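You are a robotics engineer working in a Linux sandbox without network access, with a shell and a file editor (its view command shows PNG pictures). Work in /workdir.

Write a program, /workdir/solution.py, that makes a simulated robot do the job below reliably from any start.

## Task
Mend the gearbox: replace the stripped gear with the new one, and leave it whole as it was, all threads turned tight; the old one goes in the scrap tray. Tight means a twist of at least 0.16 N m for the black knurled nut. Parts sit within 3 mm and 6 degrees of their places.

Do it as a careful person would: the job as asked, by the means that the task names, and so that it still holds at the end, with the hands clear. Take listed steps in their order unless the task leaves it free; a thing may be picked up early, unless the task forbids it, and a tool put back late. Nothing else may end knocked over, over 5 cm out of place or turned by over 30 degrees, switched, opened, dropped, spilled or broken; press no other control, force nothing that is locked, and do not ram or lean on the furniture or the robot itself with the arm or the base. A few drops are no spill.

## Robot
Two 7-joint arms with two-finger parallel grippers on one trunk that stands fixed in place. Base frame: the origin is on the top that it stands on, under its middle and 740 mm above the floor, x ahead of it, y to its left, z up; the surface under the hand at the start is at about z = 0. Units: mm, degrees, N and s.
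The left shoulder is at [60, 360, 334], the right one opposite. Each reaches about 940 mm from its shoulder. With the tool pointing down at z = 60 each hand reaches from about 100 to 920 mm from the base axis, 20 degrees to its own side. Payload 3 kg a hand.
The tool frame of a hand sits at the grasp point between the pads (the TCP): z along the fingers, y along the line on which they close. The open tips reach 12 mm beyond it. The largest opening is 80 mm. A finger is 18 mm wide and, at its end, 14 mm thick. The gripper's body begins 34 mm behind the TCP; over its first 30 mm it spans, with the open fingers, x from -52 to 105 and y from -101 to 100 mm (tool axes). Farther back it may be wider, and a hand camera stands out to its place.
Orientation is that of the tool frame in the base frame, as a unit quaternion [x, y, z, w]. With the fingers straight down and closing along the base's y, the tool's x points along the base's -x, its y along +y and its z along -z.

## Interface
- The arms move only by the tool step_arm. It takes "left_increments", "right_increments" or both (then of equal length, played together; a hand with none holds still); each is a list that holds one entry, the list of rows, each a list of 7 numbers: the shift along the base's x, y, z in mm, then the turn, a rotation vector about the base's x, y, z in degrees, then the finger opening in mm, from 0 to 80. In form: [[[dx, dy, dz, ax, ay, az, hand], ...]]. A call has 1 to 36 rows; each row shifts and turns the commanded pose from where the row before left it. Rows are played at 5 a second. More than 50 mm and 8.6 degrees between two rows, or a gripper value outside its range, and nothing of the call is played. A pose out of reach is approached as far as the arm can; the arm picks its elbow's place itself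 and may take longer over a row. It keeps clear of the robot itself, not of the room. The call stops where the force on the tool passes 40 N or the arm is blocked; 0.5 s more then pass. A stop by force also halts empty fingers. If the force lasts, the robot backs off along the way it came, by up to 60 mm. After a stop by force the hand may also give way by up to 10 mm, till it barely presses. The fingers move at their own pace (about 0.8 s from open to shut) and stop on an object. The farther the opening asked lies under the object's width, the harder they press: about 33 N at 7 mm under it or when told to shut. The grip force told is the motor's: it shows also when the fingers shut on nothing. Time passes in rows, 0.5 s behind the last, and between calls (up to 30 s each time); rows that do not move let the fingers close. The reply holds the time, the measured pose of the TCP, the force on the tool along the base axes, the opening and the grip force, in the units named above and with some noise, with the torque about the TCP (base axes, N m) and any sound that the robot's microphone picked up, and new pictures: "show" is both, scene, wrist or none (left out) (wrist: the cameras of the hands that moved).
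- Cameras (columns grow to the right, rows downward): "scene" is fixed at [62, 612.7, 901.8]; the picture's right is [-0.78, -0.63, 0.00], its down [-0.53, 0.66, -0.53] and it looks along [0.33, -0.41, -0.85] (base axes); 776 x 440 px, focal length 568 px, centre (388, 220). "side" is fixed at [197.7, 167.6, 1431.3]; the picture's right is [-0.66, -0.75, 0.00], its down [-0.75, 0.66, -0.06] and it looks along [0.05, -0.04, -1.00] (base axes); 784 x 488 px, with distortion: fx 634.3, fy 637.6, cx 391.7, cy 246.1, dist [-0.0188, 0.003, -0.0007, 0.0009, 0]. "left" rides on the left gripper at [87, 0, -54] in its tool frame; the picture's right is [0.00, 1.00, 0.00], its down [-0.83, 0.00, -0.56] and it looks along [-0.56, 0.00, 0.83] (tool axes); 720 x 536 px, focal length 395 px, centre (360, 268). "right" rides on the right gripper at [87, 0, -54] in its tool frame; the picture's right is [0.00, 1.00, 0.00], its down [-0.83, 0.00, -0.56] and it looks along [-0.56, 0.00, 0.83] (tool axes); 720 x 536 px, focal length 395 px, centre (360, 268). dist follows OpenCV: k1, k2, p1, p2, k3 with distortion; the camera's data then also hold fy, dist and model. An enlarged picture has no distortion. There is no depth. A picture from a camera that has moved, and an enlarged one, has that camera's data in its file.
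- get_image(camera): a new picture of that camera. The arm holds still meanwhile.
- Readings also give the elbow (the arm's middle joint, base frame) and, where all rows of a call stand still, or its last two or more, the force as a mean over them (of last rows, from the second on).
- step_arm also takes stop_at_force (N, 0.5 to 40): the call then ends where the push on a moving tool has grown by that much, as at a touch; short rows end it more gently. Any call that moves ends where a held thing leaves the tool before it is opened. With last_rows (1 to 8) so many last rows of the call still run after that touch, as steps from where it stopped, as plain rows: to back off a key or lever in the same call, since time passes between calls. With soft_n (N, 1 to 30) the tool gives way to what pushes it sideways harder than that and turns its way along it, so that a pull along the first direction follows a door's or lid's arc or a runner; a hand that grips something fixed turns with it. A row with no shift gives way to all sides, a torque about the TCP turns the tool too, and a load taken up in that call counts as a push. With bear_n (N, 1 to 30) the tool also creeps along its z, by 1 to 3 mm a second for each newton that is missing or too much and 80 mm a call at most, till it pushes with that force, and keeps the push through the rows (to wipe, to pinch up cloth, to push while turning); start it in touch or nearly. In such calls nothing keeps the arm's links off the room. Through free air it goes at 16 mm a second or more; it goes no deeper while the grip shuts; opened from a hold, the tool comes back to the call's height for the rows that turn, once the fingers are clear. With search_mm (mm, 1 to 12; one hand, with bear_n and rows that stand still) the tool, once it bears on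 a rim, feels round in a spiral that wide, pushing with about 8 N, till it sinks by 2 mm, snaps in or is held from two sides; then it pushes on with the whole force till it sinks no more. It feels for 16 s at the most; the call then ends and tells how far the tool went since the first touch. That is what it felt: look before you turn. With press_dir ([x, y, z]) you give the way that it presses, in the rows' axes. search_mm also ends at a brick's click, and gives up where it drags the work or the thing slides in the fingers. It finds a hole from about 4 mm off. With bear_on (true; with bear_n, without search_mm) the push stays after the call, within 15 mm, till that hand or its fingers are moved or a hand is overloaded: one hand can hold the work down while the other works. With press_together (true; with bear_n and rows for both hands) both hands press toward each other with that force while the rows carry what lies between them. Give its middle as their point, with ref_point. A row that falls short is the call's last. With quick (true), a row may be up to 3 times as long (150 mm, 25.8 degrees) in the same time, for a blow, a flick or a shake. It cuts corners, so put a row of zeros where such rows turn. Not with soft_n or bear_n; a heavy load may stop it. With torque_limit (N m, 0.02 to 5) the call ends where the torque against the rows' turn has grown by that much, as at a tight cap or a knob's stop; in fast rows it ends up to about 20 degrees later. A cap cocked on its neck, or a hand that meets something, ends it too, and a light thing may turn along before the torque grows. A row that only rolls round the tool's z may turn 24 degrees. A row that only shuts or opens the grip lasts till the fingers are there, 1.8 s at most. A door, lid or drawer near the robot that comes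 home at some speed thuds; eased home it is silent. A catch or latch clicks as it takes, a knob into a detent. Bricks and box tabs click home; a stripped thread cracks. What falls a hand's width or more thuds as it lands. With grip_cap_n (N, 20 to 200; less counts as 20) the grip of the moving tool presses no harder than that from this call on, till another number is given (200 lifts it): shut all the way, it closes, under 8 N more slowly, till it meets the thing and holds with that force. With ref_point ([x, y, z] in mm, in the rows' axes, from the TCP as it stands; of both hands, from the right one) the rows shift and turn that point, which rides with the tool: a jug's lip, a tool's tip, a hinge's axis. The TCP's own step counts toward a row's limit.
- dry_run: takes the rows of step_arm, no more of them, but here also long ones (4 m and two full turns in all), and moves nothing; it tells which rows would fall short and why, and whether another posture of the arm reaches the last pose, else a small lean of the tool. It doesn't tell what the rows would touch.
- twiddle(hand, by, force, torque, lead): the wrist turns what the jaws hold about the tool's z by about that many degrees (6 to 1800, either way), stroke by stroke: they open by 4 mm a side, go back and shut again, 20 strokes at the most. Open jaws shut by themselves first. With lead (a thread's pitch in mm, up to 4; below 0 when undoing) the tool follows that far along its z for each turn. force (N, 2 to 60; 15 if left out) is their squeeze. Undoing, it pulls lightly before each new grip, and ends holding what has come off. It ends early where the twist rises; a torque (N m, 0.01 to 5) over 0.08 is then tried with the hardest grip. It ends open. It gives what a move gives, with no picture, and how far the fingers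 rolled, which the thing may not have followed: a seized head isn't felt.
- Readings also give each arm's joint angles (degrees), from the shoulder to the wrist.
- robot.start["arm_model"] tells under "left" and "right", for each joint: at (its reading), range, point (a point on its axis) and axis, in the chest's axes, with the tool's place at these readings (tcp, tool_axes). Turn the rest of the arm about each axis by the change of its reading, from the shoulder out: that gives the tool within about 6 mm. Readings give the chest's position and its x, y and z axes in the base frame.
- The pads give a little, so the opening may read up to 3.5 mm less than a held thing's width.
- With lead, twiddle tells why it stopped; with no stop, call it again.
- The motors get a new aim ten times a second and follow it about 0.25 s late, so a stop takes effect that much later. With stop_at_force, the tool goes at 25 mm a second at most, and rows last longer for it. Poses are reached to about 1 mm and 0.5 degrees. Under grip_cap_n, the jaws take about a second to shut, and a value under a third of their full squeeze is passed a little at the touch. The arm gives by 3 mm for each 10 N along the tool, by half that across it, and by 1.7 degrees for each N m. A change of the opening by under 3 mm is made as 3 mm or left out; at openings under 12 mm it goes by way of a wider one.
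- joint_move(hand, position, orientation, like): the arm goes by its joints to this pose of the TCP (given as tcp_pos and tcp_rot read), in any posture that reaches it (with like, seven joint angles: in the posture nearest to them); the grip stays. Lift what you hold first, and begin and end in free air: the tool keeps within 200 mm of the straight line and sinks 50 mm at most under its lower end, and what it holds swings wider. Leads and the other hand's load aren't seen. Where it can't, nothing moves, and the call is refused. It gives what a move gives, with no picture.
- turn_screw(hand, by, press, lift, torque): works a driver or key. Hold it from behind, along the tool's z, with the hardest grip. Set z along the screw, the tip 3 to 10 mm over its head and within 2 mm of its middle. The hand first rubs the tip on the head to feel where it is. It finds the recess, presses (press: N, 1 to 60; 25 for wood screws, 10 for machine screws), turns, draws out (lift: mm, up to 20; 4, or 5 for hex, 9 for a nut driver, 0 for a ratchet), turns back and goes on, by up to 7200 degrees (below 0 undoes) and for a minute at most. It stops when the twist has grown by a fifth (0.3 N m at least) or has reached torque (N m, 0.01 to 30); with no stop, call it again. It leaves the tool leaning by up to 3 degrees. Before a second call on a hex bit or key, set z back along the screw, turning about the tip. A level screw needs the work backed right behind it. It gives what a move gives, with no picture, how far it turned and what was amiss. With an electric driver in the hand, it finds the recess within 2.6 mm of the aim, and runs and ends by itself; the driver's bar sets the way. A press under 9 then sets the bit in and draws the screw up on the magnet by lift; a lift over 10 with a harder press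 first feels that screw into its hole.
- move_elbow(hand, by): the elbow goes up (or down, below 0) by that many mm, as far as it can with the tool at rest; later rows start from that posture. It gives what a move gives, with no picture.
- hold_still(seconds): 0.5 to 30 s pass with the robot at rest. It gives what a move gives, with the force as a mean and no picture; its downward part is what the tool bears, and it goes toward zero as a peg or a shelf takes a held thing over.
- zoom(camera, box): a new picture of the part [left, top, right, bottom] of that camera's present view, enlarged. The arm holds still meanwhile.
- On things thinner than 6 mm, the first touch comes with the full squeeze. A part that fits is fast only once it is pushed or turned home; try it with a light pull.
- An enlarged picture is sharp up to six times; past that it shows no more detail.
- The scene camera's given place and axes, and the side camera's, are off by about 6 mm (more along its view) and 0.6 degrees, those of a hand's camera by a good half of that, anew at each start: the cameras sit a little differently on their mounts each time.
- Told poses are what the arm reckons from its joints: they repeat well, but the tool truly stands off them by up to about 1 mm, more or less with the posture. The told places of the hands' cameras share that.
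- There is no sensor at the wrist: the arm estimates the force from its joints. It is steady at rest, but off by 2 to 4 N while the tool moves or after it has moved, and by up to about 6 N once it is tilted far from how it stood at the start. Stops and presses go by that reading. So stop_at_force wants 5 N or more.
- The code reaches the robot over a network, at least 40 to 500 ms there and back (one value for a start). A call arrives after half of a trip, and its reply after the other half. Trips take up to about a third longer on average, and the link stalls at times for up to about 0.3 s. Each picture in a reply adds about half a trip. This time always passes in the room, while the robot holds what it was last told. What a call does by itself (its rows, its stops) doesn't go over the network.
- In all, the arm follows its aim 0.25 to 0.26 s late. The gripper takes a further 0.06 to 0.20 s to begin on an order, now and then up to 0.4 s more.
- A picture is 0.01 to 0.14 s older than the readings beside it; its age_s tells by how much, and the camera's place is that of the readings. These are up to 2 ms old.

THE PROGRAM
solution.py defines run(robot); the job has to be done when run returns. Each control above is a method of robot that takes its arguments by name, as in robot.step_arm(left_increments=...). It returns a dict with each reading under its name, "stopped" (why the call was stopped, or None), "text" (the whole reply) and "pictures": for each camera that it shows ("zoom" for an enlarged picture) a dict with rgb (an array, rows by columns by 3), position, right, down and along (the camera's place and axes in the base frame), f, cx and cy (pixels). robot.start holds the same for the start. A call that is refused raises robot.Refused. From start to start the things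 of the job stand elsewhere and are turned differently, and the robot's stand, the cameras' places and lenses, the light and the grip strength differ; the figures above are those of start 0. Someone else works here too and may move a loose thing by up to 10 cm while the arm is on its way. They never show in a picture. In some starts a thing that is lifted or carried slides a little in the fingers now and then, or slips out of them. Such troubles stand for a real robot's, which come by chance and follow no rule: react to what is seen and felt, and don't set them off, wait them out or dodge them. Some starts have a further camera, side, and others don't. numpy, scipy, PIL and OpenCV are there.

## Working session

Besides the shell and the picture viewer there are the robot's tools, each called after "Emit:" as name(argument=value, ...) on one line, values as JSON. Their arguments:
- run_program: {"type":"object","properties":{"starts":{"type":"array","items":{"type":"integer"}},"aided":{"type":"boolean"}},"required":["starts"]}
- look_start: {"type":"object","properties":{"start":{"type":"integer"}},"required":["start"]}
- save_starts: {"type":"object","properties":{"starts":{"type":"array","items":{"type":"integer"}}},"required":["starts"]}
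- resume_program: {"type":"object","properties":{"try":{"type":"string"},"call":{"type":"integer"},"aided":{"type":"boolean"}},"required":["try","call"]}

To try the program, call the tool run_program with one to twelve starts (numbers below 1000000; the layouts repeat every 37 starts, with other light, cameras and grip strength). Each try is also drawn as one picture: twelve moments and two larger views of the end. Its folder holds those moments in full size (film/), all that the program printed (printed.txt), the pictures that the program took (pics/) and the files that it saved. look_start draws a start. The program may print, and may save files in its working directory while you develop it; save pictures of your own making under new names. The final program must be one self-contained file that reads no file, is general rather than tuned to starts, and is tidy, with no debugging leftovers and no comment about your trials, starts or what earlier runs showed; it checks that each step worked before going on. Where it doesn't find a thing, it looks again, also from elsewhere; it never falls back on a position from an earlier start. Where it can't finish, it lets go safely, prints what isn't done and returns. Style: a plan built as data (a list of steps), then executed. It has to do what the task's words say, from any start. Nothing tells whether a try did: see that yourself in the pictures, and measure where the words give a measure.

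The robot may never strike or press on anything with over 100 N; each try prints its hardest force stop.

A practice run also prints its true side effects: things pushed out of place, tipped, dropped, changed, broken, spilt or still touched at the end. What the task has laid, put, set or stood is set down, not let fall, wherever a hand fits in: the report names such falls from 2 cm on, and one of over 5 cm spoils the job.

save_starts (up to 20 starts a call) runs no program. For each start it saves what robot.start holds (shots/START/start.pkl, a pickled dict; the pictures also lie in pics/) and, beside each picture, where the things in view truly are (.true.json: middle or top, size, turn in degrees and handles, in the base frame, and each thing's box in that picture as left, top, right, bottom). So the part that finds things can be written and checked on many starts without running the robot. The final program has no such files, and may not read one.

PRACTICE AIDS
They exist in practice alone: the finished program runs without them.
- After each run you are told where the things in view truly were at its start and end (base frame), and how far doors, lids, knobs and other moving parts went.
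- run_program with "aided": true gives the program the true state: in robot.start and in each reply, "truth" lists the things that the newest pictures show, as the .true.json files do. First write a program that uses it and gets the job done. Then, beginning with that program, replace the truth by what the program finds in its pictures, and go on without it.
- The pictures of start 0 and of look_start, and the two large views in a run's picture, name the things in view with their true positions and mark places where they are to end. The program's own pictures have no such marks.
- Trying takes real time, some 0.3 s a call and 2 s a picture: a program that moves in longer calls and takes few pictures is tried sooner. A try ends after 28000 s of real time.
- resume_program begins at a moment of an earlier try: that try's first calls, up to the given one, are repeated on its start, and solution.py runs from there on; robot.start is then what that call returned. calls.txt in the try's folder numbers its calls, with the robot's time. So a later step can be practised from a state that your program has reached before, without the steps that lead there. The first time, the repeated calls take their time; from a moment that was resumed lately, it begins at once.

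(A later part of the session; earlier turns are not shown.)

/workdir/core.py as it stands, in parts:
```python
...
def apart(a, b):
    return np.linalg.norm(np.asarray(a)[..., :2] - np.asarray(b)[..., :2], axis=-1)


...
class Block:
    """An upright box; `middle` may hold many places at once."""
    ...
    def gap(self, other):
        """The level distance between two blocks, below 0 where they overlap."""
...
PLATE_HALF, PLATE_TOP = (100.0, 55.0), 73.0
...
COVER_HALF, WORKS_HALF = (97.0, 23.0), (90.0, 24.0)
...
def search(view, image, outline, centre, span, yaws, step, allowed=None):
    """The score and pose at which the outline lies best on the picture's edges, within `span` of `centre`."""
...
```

View /workdir/v/m.png

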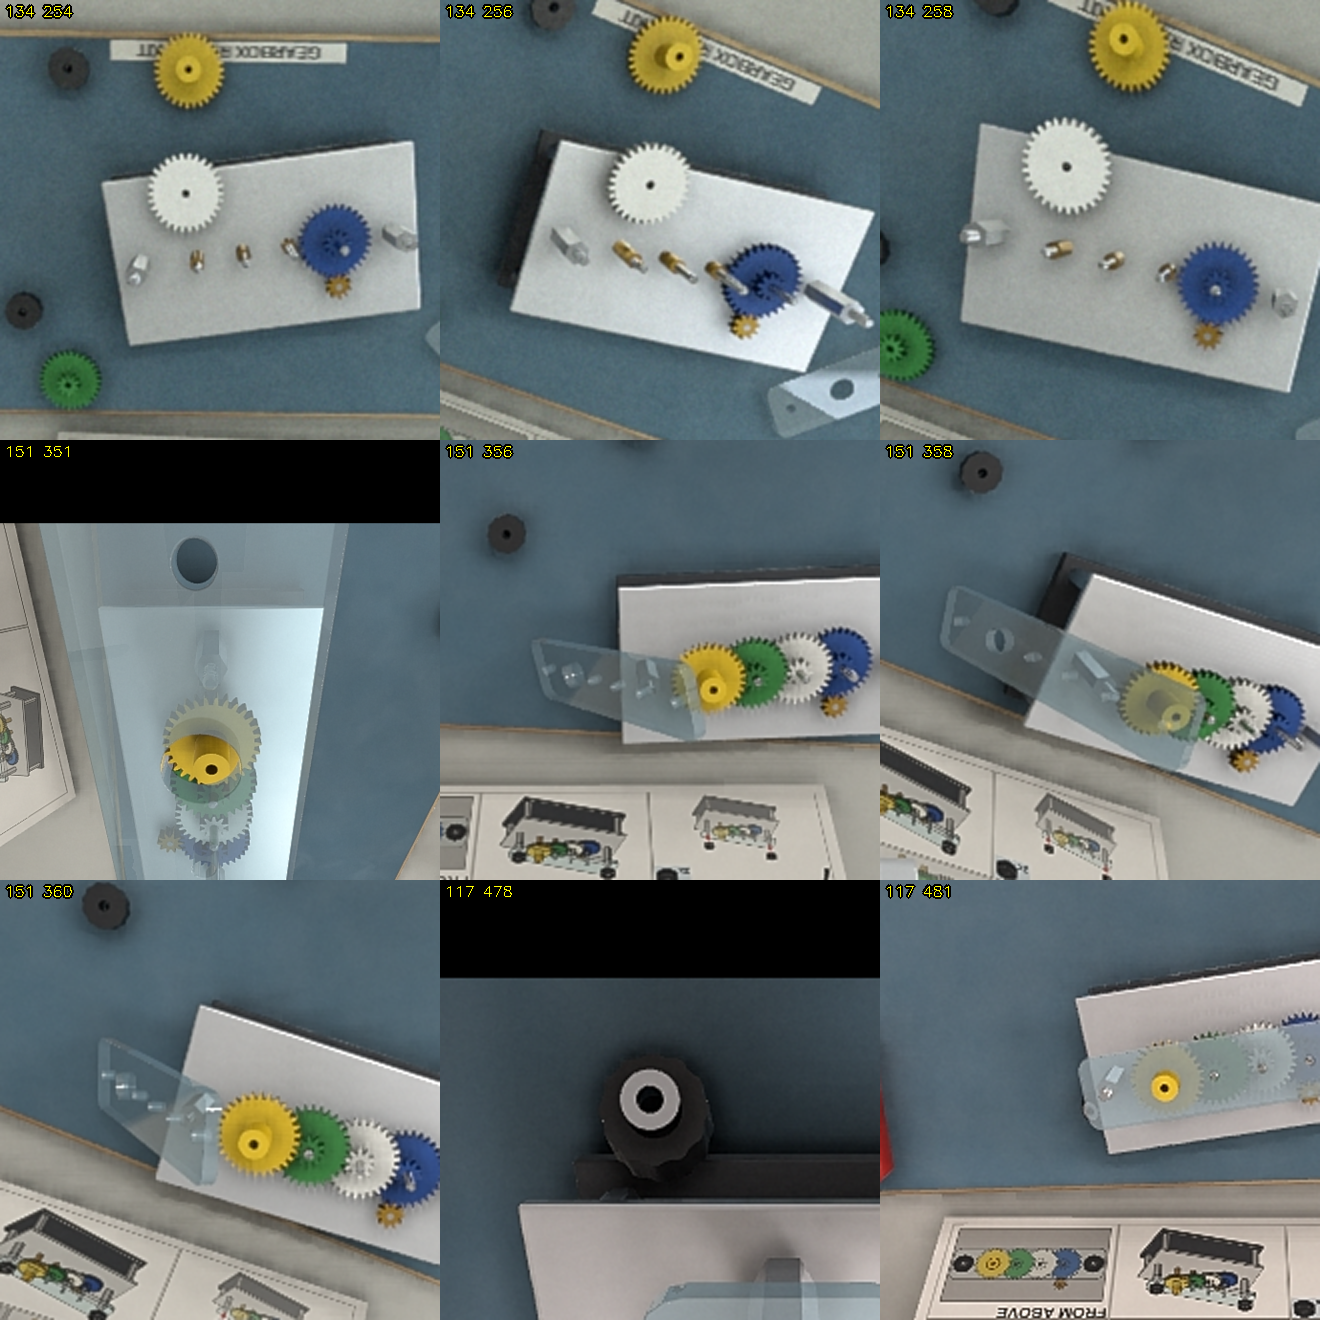

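```bash
cd /workdir && cat > t57.py <<'E'
import re,sys,glob,numpy as np
from core import *
HALF={'nut':(13.5,13.5),'cover':COVER_HALF}
tot=[]
for f in sorted(sum((glob.glob('runs/%s*/trace.txt'%a) for a in sys.argv[1:]),[])):
    box=None;load=None;last=None;D=np.zeros(4);name=None
    for l in open(f):
        m=re.search(r'sight_gearbox.*-> \[([^\]]*)\]',l)
        if m: box=np.array(m[1].split(),float)
        m=re.search(r'close_on (.*?) \[',l)
        if m: name=m[1]
        if re.search(r' (release|recover|regrip_nut|twist_till)',l): load=None
        m=re.search(r'\. [lr] step \[([^\]]*)\].* p \[([^\]]*)\].* op ([\d.]+)',l)
        if not m: continue
        p=np.array(m[2].split(','),float);d=np.array(m[1].split(),float)
        if name and not d.any() and load is None: load=name;name=None
        elif load and last is not None and box is not None:
            half=next((v for k,v in HALF.items() if k in load),(24,24))
            P=np.linspace(last,p,40);inside=Block(box[:3],box[3],PLATE_HALF).gap(Block(P,box[3],half))<0
            h=apart(p,last);v=abs(p[2]-last[2]);high=P[:,2]>(152 if 'gear' not in load or 'yellow' in load else 138)
            D+=[h+v,h*inside.mean()*(h>5),v*(inside&high).mean(),0]
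        last=p
    tot.append(D)
print(len(tot),'carried, level over the box, upright over the pins',np.mean(tot,0).round())
E
python3 t57.py 035 038 039
```

```text
36 carried, level over the box, upright over the pins [5383. 1602.  422.    0.]
```

```bash
cd /workdir; ls; wc -l core.py p1_vision.py p2_job.py; cat build.sh; cat dev.py
```

```text
__pycache__
build.sh
cal_counts.pkl
core.py
data.py
dbg.py
dev.py
dump.py
dump2.py
dump3.py
e33.py
e34.py
e35.py
e36.py
e37.py
e38.py
e60.py
e61.py
e62.py
e63.py
ed.py
exp.py
exp2.py
exp3.py
exp4.py
exp5.py
exp6.py
exp7.py
kin.py
lib0.py
mc.py
mont.py
old_gather.py
p1_v024.bak
p1_v028.bak
p1_v032.bak
p1_v037.bak
p1_vision.py
p2_job.py
p2_v024.bak
p2_v026.bak
p2_v028.bak
p2_v032.bak
p2_v037.bak
pics
runs
shots
solution.py
start0
t1.py
t10.py
t11.py
t12.py
t13.py
t14.py
t15.py
t16.py
t17.py
t18.py
t19.py
t2.py
t20.py
t21.py
t22.py
t23.py
t24.py
t25.py
t26.py
t27.py
t28.py
t29.py
t3.py
t30.py
t31.py
t32.py
t33.py
t34.py
t35.py
t36.py
t37.py
t38.py
t39.py
t4.py
t40.py
t41.py
t42.py
t43.py
t44.py
t45.py
t46.py
t5.py
t50.py
t51.py
t52.py
t53.py
t54.py
t55.py
t56.py
t57.py
t6.py
t7.py
t8.py
t9.py
truth.py
v
vis.py
  1299 core.py
   441 p1_vision.py
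   858 p2_job.py
  2598 total
cd /workdir && cat p1_vision.py p2_job.py > core.py
# development wrapper: logs every reply (log.pkl) and traces the program (trace.txt)
import sys,time,functools,traceback,pickle
sys.path.insert(0,'/workdir')
import numpy as np
from lib0 import Log,extra
np.set_printoptions(precision=1,suppress=True,linewidth=200)
class TLog(Log):
    def __init__(s,robot):
        super().__init__(robot);s.t=robot.start['t'];s.tr=open('trace.txt','w');s.depth=0;s.truth=None
    def say(s,*a): print('%4d %6.1f'%(s.n,s.t),' '*s.depth,*a,file=s.tr,flush=True)
    def __getattr__(s,name):
        def call(**kw):
            try: rep=getattr(s.r,name)(**kw)
            except s.Refused as e: s.say('REFUSED',name,kw.get('position'),e);raise
            s.n+=1;pickle.dump((name,kw,rep),s.f);s.f.flush();s.t=rep.get('t',s.t)
            if rep.get('truth'): s.truth=rep['truth']
            if name!='get_image':
                h=kw.get('hand') or ('left' if 'left_increments' in kw else 'right')
                rows=kw.get(h+'_increments');d=np.sum(rows[0],0)[[0,1,2,5]] if rows else ''
                lim={k:v for k,v in kw.items() if k in('stop_at_force','torque_limit','bear_n')}
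                s.say('.',h[0],name[:4],d,*lim.values(),'p',rep[h+'_tcp_pos'],'F',rep[h+'_ft_force'],'Mz',rep[h+'_moment'][2],'op',rep[h+'_opening'],
                      np.array(rep[h+'_joint angles']).round().astype(int) if name=='joint_move' else '',(rep['stopped'] or '')[-60:],extra(rep)[:200])
            return rep
        return call
def show(v,core):
    if isinstance(v,core.Part): return v.name
    if isinstance(v,core.Arm): return v.side
    if isinstance(v,core.Grasp): return '<%s y%.0f p%.0f h%g/%g>'%(v.arm.side,v.yaw,v.pitch,v.hold.height,v.hold.ahead)
    if isinstance(v,(tuple,list)): return '('+', '.join(show(x,core) for x in v)+')'
    if isinstance(v,np.ndarray): return str(v) if v.size<12 else '..'
    if isinstance(v,float): return '%.2f'%v
    if isinstance(v,(int,str,bool,np.bool_)) or v is None: return str(v)
    return '..'
QUIET={'on_board','board_gap','obstacles','clearance','stud_reach','heading','other','use','open_ground','seat_twist','strain','best_spot','go_over','attempt','tray_spot','in_tray','ground','has_slipped','see_load','turn_nut'}
def instrument(core,robot):
    L=TLog(robot)
    def wrapf(f,name,method):
        @functools.wraps(f)
        def g(*a,**k):
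            args=' '.join(show(x,core) for x in a[1:] if show(x,core)!='..')
            if method: L.say(name,args)
            L.depth+=1
            try: r=f(*a,**k)
            except core.Trouble as e:
                if not getattr(e,'told',0): L.say('TROUBLE in',name,':',e);e.told=1;print('%d t%.0f %s: %s'%(L.n,L.t,name,str(e)[:70]))
                raise
            finally: L.depth-=1
            if r is not None or not method: L.say(name,'' if method else args,'->',show(r,core))
            return r
        return g
    for n,f in list(vars(core.Job).items()):
        if callable(f) and not n.startswith('_') and n not in QUIET and not isinstance(f,staticmethod): setattr(core.Job,n,wrapf(f,n,True))
    for n in('sight_gearbox','fit_mount','glimpse','sight'): setattr(core,n,wrapf(getattr(core,n),n,False))
    return L
def main(robot,entry=None):
    import core,shutil
    shutil.copy('/workdir/core.py','core_used.txt')
    L=instrument(core,robot);t=time.time()
    try: (entry or core.run)(L)
    except Exception: L.say(traceback.format_exc());print(traceback.format_exc()[-600:])
    print('real %.0f s'%(time.time()-t))
```

```bash
cd /workdir; sed -n 1,420p p2_job.py
```

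```text
# ---------------------------------------------------------------- moving

TRAVEL_Z, SWING_Z, LOOK_Z = 185.0, 215.0, 165.0
FINGER_TIP, FINGER_HALF, FINGER_THICK, WRIST_BACK = 12.0, 9.0, 15.0, 210.0
# The gripper's slab, camera bar and flange: from and to along the tool's x, half width, distance behind the TCP.
BODY = [(-21.0, 21.0, 102.0, 34.0), (-53.0, 108.0, 19.0, 45.0), (-45.0, 45.0, 45.0, 112.0)]
WRIST_REACH, SLIGHT_PITCH = (300.0, 770.0), 15.0
EASY_ROLL, UTMOST_ROLL = 146.0, (-155.0, 168.0)
WRIST_FROM_OTHER_ARM, TCP_FROM_OTHER_ARM = 215.0, 195.0
# With the wrist closer than ELBOW_LEVEL the elbow stands out behind the shoulder, and a wall may be near.
ELBOW_LEVEL, ELBOW_ROOM = 390.0, 40.0
REST = {"left": (380.0, 600.0, 450.0), "right": (340.0, -350.0, 700.0)}


class Trouble(Exception):
    """A step didn't work out."""


def orientation(yaw, pitch):
    """Fingers down, the camera looking toward `yaw`; with a pitch the wrist leans that way too."""
    return Rotation.from_euler("ZY", [yaw, pitch], degrees=True) * Rotation.from_quat([0, 1, 0, 0])


def backward(yaw, pitch):
    return orientation(yaw, pitch).apply([0, 0, -1.0])


@lru_cache
def hand_shadows(pitch, opening, rise):
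    """Where the hand stays under `rise` above the TCP: middles along its heading, and half sizes."""
    c, s, shadows = np.cos(np.radians(pitch)), np.sin(np.radians(pitch)), []
    fingers = -FINGER_HALF, FINGER_HALF, opening / 2 + FINGER_THICK, -FINGER_TIP
    for first, last, half_width, behind in BODY + [fingers]:
        side, back = np.meshgrid(np.linspace(first, last, 60), np.arange(behind, 250.0, 2.0))
        ahead = (back * s - side * c)[side * s + back * c < rise]
        if ahead.size:
            shadows.append(((ahead.min() + ahead.max()) / 2, (np.ptp(ahead) / 2, half_width)))
    return shadows


class Arm:
    """One arm: `pose` and `width` are what it reads, `pitch` and `opening` what it was told."""

    def __init__(self, robot, side):
        model = robot.start["arm_model"][side]
        self.robot, self.side = robot, side
        self.shoulder = np.array(model["point"][0], float) + robot.start["chest position"]
        self.sense = np.sign(model["axis"][0][2])
        self.mount, self.resting, self.pitch, self.opening = None, False, 0.0, WIDEST
        self.refused_wrists = []
        self.read(robot.start)
        eye, axes = View(robot.start["pictures"][side], np.zeros(6)).told
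        self.tcp_from_camera = axes @ (self.pose[:3] - eye)

    def read(self, reply):
        position = np.array(reply[f"{self.side}_tcp_pos"], float)
        closing = Rotation.from_quat(reply[f"{self.side}_tcp_rot"]).apply([0, 1.0, 0])
        self.pose = np.r_[position, self.unwrapped(np.degrees(np.arctan2(-closing[0], closing[1])), position)]
        self.width = float(reply[f"{self.side}_opening"])

    def bearing(self, position):
        offset = np.asarray(position)[..., :2] - self.shoulder[:2]
        return np.degrees(np.arctan2(offset[..., 1], offset[..., 0]))

    def easiest_yaw(self, position):
        """The yaw that leaves the last joint in the middle of its range."""
        return self.bearing(position) + 45.0 * self.sense

    def unwrapped(self, yaw, position, period=360.0):
        middle = self.easiest_yaw(position)
        return middle + wrap(yaw - middle, period)

    def roll(self, wrist, yaw):
        return wrap(yaw - self.easiest_yaw(wrist)) * self.sense

    def reaches(self, position, yaw, pitch=0.0):
        wrist, other = position + WRIST_BACK * backward(yaw, pitch), self.shoulder * [1, -1, 1]
        out, roll = apart(wrist, self.shoulder), self.roll(wrist, yaw)
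        if pitch > SLIGHT_PITCH:
            leans_out = np.abs(wrap(yaw - self.bearing(position))) < 125
            free = (out > WRIST_REACH[0] - 20) & (np.abs(roll) < EASY_ROLL) & leans_out
        else:
            free = (out > WRIST_REACH[0]) & (UTMOST_ROLL[0] < roll) & (roll < UTMOST_ROLL[1])
        elbow_right = (ELBOW_LEVEL - out) * np.sin(np.radians(self.bearing(wrist))) * (self.side == "right")
        return (free & (out < WRIST_REACH[1]) & (elbow_right < ELBOW_ROOM)
                & (apart(wrist, other) > WRIST_FROM_OTHER_ARM) & (apart(position, other) > TCP_FROM_OTHER_ARM)
                & np.all([apart(wrist, place) > 15 for place in self.refused_wrists], axis=0))

    def stretch(self, position, yaw, pitch):
        """By how much a pose that the arm reaches lies outside its comfortable range."""
        wrist, other = position + WRIST_BACK * backward(yaw, pitch), self.shoulder * [1, -1, 1]
        out, off = apart(wrist, self.shoulder), apart(wrist, other)
        excesses = (360 - out, out - 710, 300 - off, 10 * (245 - off), 260 - apart(position, other),
                    10 * (np.abs(self.roll(wrist, yaw)) - EASY_ROLL))
        return sum(np.maximum(excess, 0) for excess in excesses)

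    def swing(self, position, yaw, pitch=0.0):
        """Takes the empty hand there, high above everything: by the joints while it is nearly upright."""
        self.rise(SWING_Z)
        self.tip(np.clip(self.pitch, -SLIGHT_PITCH, SLIGHT_PITCH))
        slight, yaw = np.clip(pitch, -SLIGHT_PITCH, SLIGHT_PITCH), self.unwrapped(yaw, position)
        wrist = position + WRIST_BACK * backward(yaw, pitch)
        goal, bearing = raised(wrist - WRIST_BACK * backward(yaw, slight), position[2]), self.bearing(wrist)
        like = [self.sense * bearing, 0.0, 0.0, 135.0, 0.0, 50.0, self.sense * (bearing - yaw)]
        try:
            reply = self.robot.joint_move(hand=self.side, position=goal.tolist(), like=[float(q) for q in like],
                                          orientation=orientation(yaw, slight).as_quat().tolist())
        except self.robot.Refused as refusal:
            self.refused_wrists.append(wrist)
            raise Trouble(f"the {self.side} arm can't get there") from refusal
        self.read(reply)
        self.pitch, self.resting = slight, False
        if not reply["stopped"]:
            self.tip(pitch)
        if reply["stopped"] or np.linalg.norm(self.pose[:3] - position) > 8:
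            raise Trouble(f"the {self.side} arm was held up on its way")

    def tip(self, pitch):
        """Leans the hand while the wrist stays over its spot and the TCP at its height."""
        if pitch != self.pitch:
            shift = WRIST_BACK * (backward(self.pose[3], self.pitch) - backward(self.pose[3], pitch))
            rows, self.pitch = self.rows(raised(shift, 0.0), tip=pitch - self.pitch), pitch
            self.play(rows)

    def rest(self):
        if not self.resting:
            self.swing(REST[self.side], 0.0)
            self.resting = True

    def rows(self, shift=(0, 0, 0), turn=0.0, step=30.0, turn_step=8.0, tip=0.0):
        count = int(max(1, np.ceil(np.linalg.norm(shift) / step), np.ceil(np.hypot(turn, tip) / turn_step)))
        return [[*(np.r_[shift, turned([0, tip, turn], self.pose[3])] / count).tolist(), self.opening]] * count

    def play(self, rows, **limit):
        """Plays the rows and lets the arm settle. Tells whether the limit ended them."""
        rows = rows + self.rows()
        for first in range(0, len(rows), 36):
            reply = self.robot.step_arm(**{f"{self.side}_increments": [rows[first:first + 36]]}, **limit)
            self.read(reply)
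            if reply["stopped"]:
                if "stop_at_force" in limit and any(word in reply["stopped"] for word in ("asked", "limit")):
                    return True
                raise Trouble(reply["stopped"])
        return False

    def move(self, position, yaw=None, step=30.0, touch=None):
        """A straight move. With `touch` it ends at that force, and tells whether it did."""
        turn = 0.0 if yaw is None else self.unwrapped(yaw, position) - self.pose[3]
        if self.play(self.rows(position - self.pose[:3], turn, step), **{"stop_at_force": touch} if touch else {}):
            return True
        if np.linalg.norm(self.pose[:3] - position) > 10:
            raise Trouble(f"the {self.side} arm doesn't reach that far")
        return False

    def lift(self, by, **options):
        return self.move(self.pose[:3] + by * UP, **options)

    def rise(self, z):
        if self.pose[2] < z - 2:
            self.lift(z - self.pose[2])

    def grip(self, opening, squeeze=200.0):
        self.opening = float(opening)
        self.play(self.rows(), grip_cap_n=squeeze)

    def look(self):
        picture = self.robot.get_image(camera=self.side)["pictures"][self.side]
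        view = View(picture, np.zeros(6) if self.mount is None else self.mount)
        self.pose = np.r_[view.told[0] + self.tcp_from_camera @ view.told[1], self.pose[3]]
        return view


# ---------------------------------------------------------------- the job

OVERVIEWS = [((330.0, 50.0, 520.0), 0.0), ((350.0, -120.0, 470.0), 20.0), ((360.0, 160.0, 470.0), 20.0)]
# Places from which the camera is measured: turn from the heading, back, aside, height, pitch. The last two are spares.
UPRIGHT_VIEWS = [(0, 0, 0, 300, 15), (-90, 0, 0, 230, 0), (90, 0, 0, 230, 0), (0, 20, 70, 230, 0),
                 (0, 20, -70, 230, 0), (0, 45, 0, SWING_Z, 0), (-60, 0, 0, 260, 0), (60, 0, 0, 260, 0)]
LEANING_VIEWS = [(0, 0, 0, 270, 30), (-50, 0, 0, 250, 30), (50, 0, 0, 250, 30), (0, 0, 50, 230, 40),
                 (0, 0, -50, 230, 40), (-35, 0, 0, 240, 40), (35, 0, 0, 240, 40)]
# The pitches with which a part may be fetched, and how much each counts against a grasp.
PITCHES = {0.0: 0.0, 15.0: 1.5, -15.0: 1.5, 28.0: 3.0, 40.0: 4.0, -25.0: 8.0, 50.0: 10.0}
GOOD_SCORE, SLIDE, LONGEST_SLIDE = 0.3, 1.5, 12.0
# With this squeeze the pads slip round a nut at about twice the twist that it needs.
NUT_SQUEEZE, NUT_LOOSE = 28.0, 30.0
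TRIES = 6
# Where a part is tried that lands on top of its pin: distances from the pin's seen place, and directions.
FEELING = [(0.0, [0]), (1.1, [180, 0, 120, 300, 60, 240]), (2.1, range(0, 360, 36))]


@dataclass
class Grasp:
    arm: Arm
    yaw: float
    pitch: float
    hold: Hold

    def tcp(self, foot):
        """Where the TCP is when the part's foot is there; leaning fingers end as high as upright ones."""
        lean = np.radians(abs(self.pitch))
        rise = FINGER_TIP * (np.cos(lean) - 1) + FINGER_HALF * np.sin(lean)
        return foot + turned([-self.hold.ahead, -self.hold.aside, self.hold.height + rise], self.yaw)

    def resembles(self, other):
        alike = (self.arm, self.pitch, self.hold) == (other.arm, other.pitch, other.hold)
        return alike and abs(wrap(self.yaw - other.yaw)) < 25


class Job:
    """What is known of the scene, and the steps that the plan is made of."""

    def __init__(self, robot):
        self.left, self.right = Arm(robot, "left"), Arm(robot, "right")
        self.arm = self.worker = self.right
        self.board = self.gearbox = self.tray = None
        self.mounted = {part: 0.0 for part in (OLD_GEAR, GREEN_GEAR, YELLOW_GEAR, COVER, MOTOR_NUT, OUTPUT_NUT)}
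        self.loose = {}
        self.load = self.grasp = self.held = self.held_seen = None
        self.failed_spots, self.failed_grasps = [], []

    # -- where things are

    def board_gap(self, places):
        return Block(self.board[:3], self.board[3], BOARD_HALF).gap(Block(places, self.board[3], (0, 0)))

    def on_board(self, places, margin=0.0):
        return self.board_gap(places) < margin

    def in_tray(self, place):
        return Block(self.tray[:3], self.tray[3], TRAY_HALF).gap(Block(place[:3], 0.0, (0, 0))) < 0

    def ground(self, place):
        return TRAY_FLOOR if self.in_tray(place) else BOARD_TOP if self.on_board(place[:3]) else 0.0

    def obstacles(self, without, yaw):
        """All that the hand has to keep off; round things are boxed in with that yaw."""
        box, tray, board = self.gearbox, self.tray, self.board
        blocks = [Block(box[:3], box[3], PLATE_HALF, PLATE_TOP),
                  Block(box[:3], box[3], COVER_HALF if COVER in self.mounted else WORKS_HALF, GEARBOX_TOP), MAST]
        blocks += [Block(placed([0, BOARD_HALF[1] + 100 + gap, 0], board), board[3], (600, 100), top)
                   for gap, top in BEHIND_BOARD]
        blocks += [Block(placed([end * (BOARD_HALF[0] + 100 + gap), 0, 0], board), board[3], (100, 300), top)
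                   for (gap, top), end in product(BESIDE_BOARD, (-1, 1))]
        blocks += [Block(tray[:3] + turned([TRAY_HALF[0] - 3, 0, 0], tray[3] + turn), tray[3] + turn,
                         (3, TRAY_HALF[1]), TRAY_TOP) for turn in (0, 90, 180, 270)]
        return blocks + [Block(pose[:3], pose[3] if part is COVER else yaw, half, pose[2] + top)
                         for part, pose in self.loose.items() if part is not without for half, top in part.shape.tiers]

    def clearance(self, part, foot, grasp):
        """How far the hand keeps from everything else when it holds the part with its foot there."""
        tcp, least = grasp.tcp(foot), np.inf
        for block in self.obstacles(part, grasp.yaw):
            for ahead, half in hand_shadows(grasp.pitch, grasp.hold.span, block.top + 3 - np.max(tcp[..., 2])):
                least = np.minimum(least, block.gap(Block(tcp + turned([ahead, 0, 0], grasp.yaw), grasp.yaw, half)))
        return least

    def stud_reach(self, arm):
        return min(apart(seat_of(nut, self.gearbox), arm.shoulder) for nut in (MOTOR_NUT, OUTPUT_NUT))

    def heading(self):
        """The worker's yaw at the gearbox: along it, the fingers closing across."""
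        return self.worker.unwrapped(self.gearbox[3], self.gearbox, 180.0)

    def other(self, arm):
        return self.left if arm is self.right else self.right

    def use(self, arm):
        self.other(arm).rest()
        self.arm = arm
        if arm.mount is None:
            self.measure_camera(arm)
        return arm

    def survey(self):
        """Finds the board, the gearbox, the tray and the new gear from high above."""
        self.left.rest()
        for position, yaw in OVERVIEWS:
            self.right.swing(position, yaw, 15.0)
            if self.read_overview(self.right.look()):
                self.worker = max(self.left, self.right, key=self.stud_reach)
                return
        raise Trouble("the kit isn't all in sight")

    def read_overview(self, view):
        self.board = sight_board(view, OVERVIEWS[0][0])
        if self.board is None:
            return False
        span = BOARD_HALF[1] + 60, BOARD_HALF[0] + 40
        score, box = search(view, view.tone(RED), PLATE, self.board, span, np.arange(0, 180, 2.0), 2.5, self.on_board)
        if score < 0.45:
            return False
        yellow = view.tone(YELLOWISH)
        self.gearbox = max((box + [0, 0, 0, turn] for turn in (0, 180)), key=lambda pose: np.mean(
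            view.sample(yellow, view.project(placed(HUB.points * [0.7, 0.7, 1], seat_of(YELLOW_GEAR, pose)))[None])))
        self.tray = self.sight_tray(view, self.board, span)
        if self.tray is None:
            return False
        allowed = self.open_ground(NEW_GEAR, view)
        score, self.loose[NEW_GEAR] = glimpse(view, NEW_GEAR, raised(self.board, BOARD_TOP), span, allowed)
        return score > 0.5

    @staticmethod
    def sight_tray(view, near, span):
        score, pose = search(view, view.tone(REDDISH), TRAY, raised(near, 0.0), span, np.arange(0, 90, 2.0), 2.0)
        return pose if score > 0.5 else None

    def open_ground(self, part, view, tried=()):
        """Tells at which places the part could lie in view without being one of the other things."""
        taken = [pose for other, pose in self.loose.items() if other is not part] + list(tried)

        def allowed(places):
            free = [self.on_board(places, 15.0)] + [apart(places, pose) > 18 for pose in taken]
            rays = (view.eye - places) / (view.eye[2] - BOARD_TOP)
            for z, half in (PLATE_TOP, PLATE_HALF), (STUD_TOP, COVER_HALF):
                crossing = places + rays * (z - BOARD_TOP - part.shape.height)
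                free.append(Block(self.gearbox[:3], self.gearbox[3], half).gap(Block(crossing, 0.0, (0, 0))) > 0)
            return np.all(free, axis=0)

        return allowed

    def measure_camera(self, arm):
        """Finds how the hand's camera really sits, from views of the gearbox with the hand turned and shifted."""
        upright = arm is self.worker
        places, views, poses, yaws = UPRIGHT_VIEWS if upright else LEANING_VIEWS, [], [], []
        for turn, back, aside, z, pitch in places:
            if len(views) == len(places) - 2:
                break
            easiest = arm.easiest_yaw(self.gearbox)
            yaw = (self.heading() if upright else arm.bearing(self.gearbox)) + turn
            yaw = np.clip(yaw, easiest - EASY_ROLL - 6, easiest + EASY_ROLL + 6)
            try:
                arm.swing(self.gearbox[:3] + turned([-back, aside, z], yaw), yaw, pitch)
            except Trouble:
                continue
            view, heights = arm.look(), np.arange(-12, 13, 4.0)
            pose = sight_gearbox(view, self.gearbox, 18, 3, heights)
            if pose is None:
                pose = sight_gearbox(view, self.gearbox, 130, 45, heights[1::2])
                if pose is None:
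                    continue
                views, poses, yaws = [], [], []
            self.gearbox = pose * [1, 1, 0, 1]
            views.append(view)
            poses.append(pose)
            yaws.append(yaw)
        if len(views) < 4 or np.ptp(yaws) < 45:
            raise Trouble("too few views of the gearbox")
        mount, gearbox, share = fit_mount(views, poses, YELLOW_GEAR in self.mounted)
        if share < 0.6:
            raise Trouble("the views of the gearbox don't agree")
        arm.mount, self.gearbox = mount, gearbox

    def go_over(self, position, yaw, pitch=0.0):
        """Brings the hand there from above: by the joints when it is empty, else in a straight line."""
        arm = self.arm
        far = arm.pitch != pitch or apart(arm.pose, position) > 30 or abs(wrap(yaw - arm.pose[3])) > 30
        if far and self.load is None:
            arm.swing(raised(position, max(position[2], SWING_Z)), yaw, pitch)
        arm.rise(min(position[2], TRAVEL_Z))
        if np.linalg.norm(arm.pose[:3] - position) > 2 or abs(wrap(yaw - arm.pose[3])) > 1:
            arm.move(position, yaw)

    def look_at_gearbox(self):
        """Measures the gearbox from just above it and returns that view."""
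        if self.load is None:
            if self.stud_reach(self.worker) < WRIST_REACH[0]:
                self.worker = max(self.left, self.right, key=self.stud_reach)
            self.use(self.worker)
        close = 45, SWING_Z if self.load is COVER else TRAVEL_Z
        for back, z in close, close, (20, 300), close, (70, 240), close:
            self.go_over(self.gearbox[:3] + turned([-back, 0, z], self.heading()), self.heading())
            view = self.arm.look()
            pose = sight_gearbox(view, self.gearbox, 8, 3)
            pose = sight_gearbox(view, self.gearbox, 130, 45) if pose is None else pose
            if pose is not None:
                moved, self.gearbox = relative(self.gearbox, pose), pose
                if (back, z) == close and apart(moved, np.zeros(2)) < 12 and abs(moved[3]) < 8:
                    return view
        raise Trouble("the gearbox isn't in sight")

    # -- taking and leaving parts

    def seat_twist(self, part, pose, yaw):
        """How far off its heading the worker will be turned at the gearbox if it takes the part with that yaw."""
        return wrap(yaw - pose[3] - part.shape.hold_phase - self.heading() + self.gearbox[3], part.shape.period)

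    def taker(self, part):
        """The arm that brings the part to its place: the worker, unless that has no room at the tray."""
        cramped = part is OLD_GEAR and self.tray_spot(part, self.worker)[0] < 1
        return self.other(self.worker) if cramped else self.worker

    def choose_grasp(self, part, near=None):
        """The best way to take a loose part: upright by its taker if that has room, and much like `near`."""
        pose, shape, taker, best = self.loose[part], part.shape, self.taker(part), (np.inf, None)
        ways = [(pitch, hold, yaw) for pitch, hold in [(0.0, shape.hold), *product(PITCHES, shape.makeshifts)]
                for yaw in pose[3] + shape.hold_phase + np.arange(0, 360, hold.yaw_step)]
        for arm, (pitch, hold, yaw) in product((taker, self.other(taker)), ways):
            grasp = Grasp(arm, arm.unwrapped(yaw, pose), pitch, hold)
            tcp = grasp.tcp(pose[:3])
            cost = 16 * (arm is not taker or hold is not shape.hold) + 2 * (arm is not taker)
            cost += PITCHES[pitch] + abs(hold.ahead) / 10 + abs(hold.aside) / 2
            cost += abs(self.seat_twist(part, pose, yaw)) / 8
            cost += abs(wrap(yaw - (arm.bearing(pose) if pitch > SLIGHT_PITCH else arm.easiest_yaw(pose)))) / 30
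            cost += 10 * sum(map(grasp.resembles, self.failed_grasps)) - 4 * bool(near and grasp.resembles(near))
            if cost < best[0] and arm.reaches(tcp, yaw, pitch):
                room = self.clearance(part, pose[:3], grasp)
                cost += 5 * max(5 - room, 0) + 0.4 * max(15 - room, 0) + arm.stretch(tcp, yaw, pitch) / 12
                if room > -2 and cost < best[0]:
                    best = cost, grasp
        return best[1]

    def find(self, part):
        """Hovers over a loose part and measures it. Returns the grasp that the hand is set for."""
        tried = []
        for _ in range(10):
            grasp, near = self.choose_grasp(part), self.loose[part]
            if grasp is None:
                tried.append(near)
```

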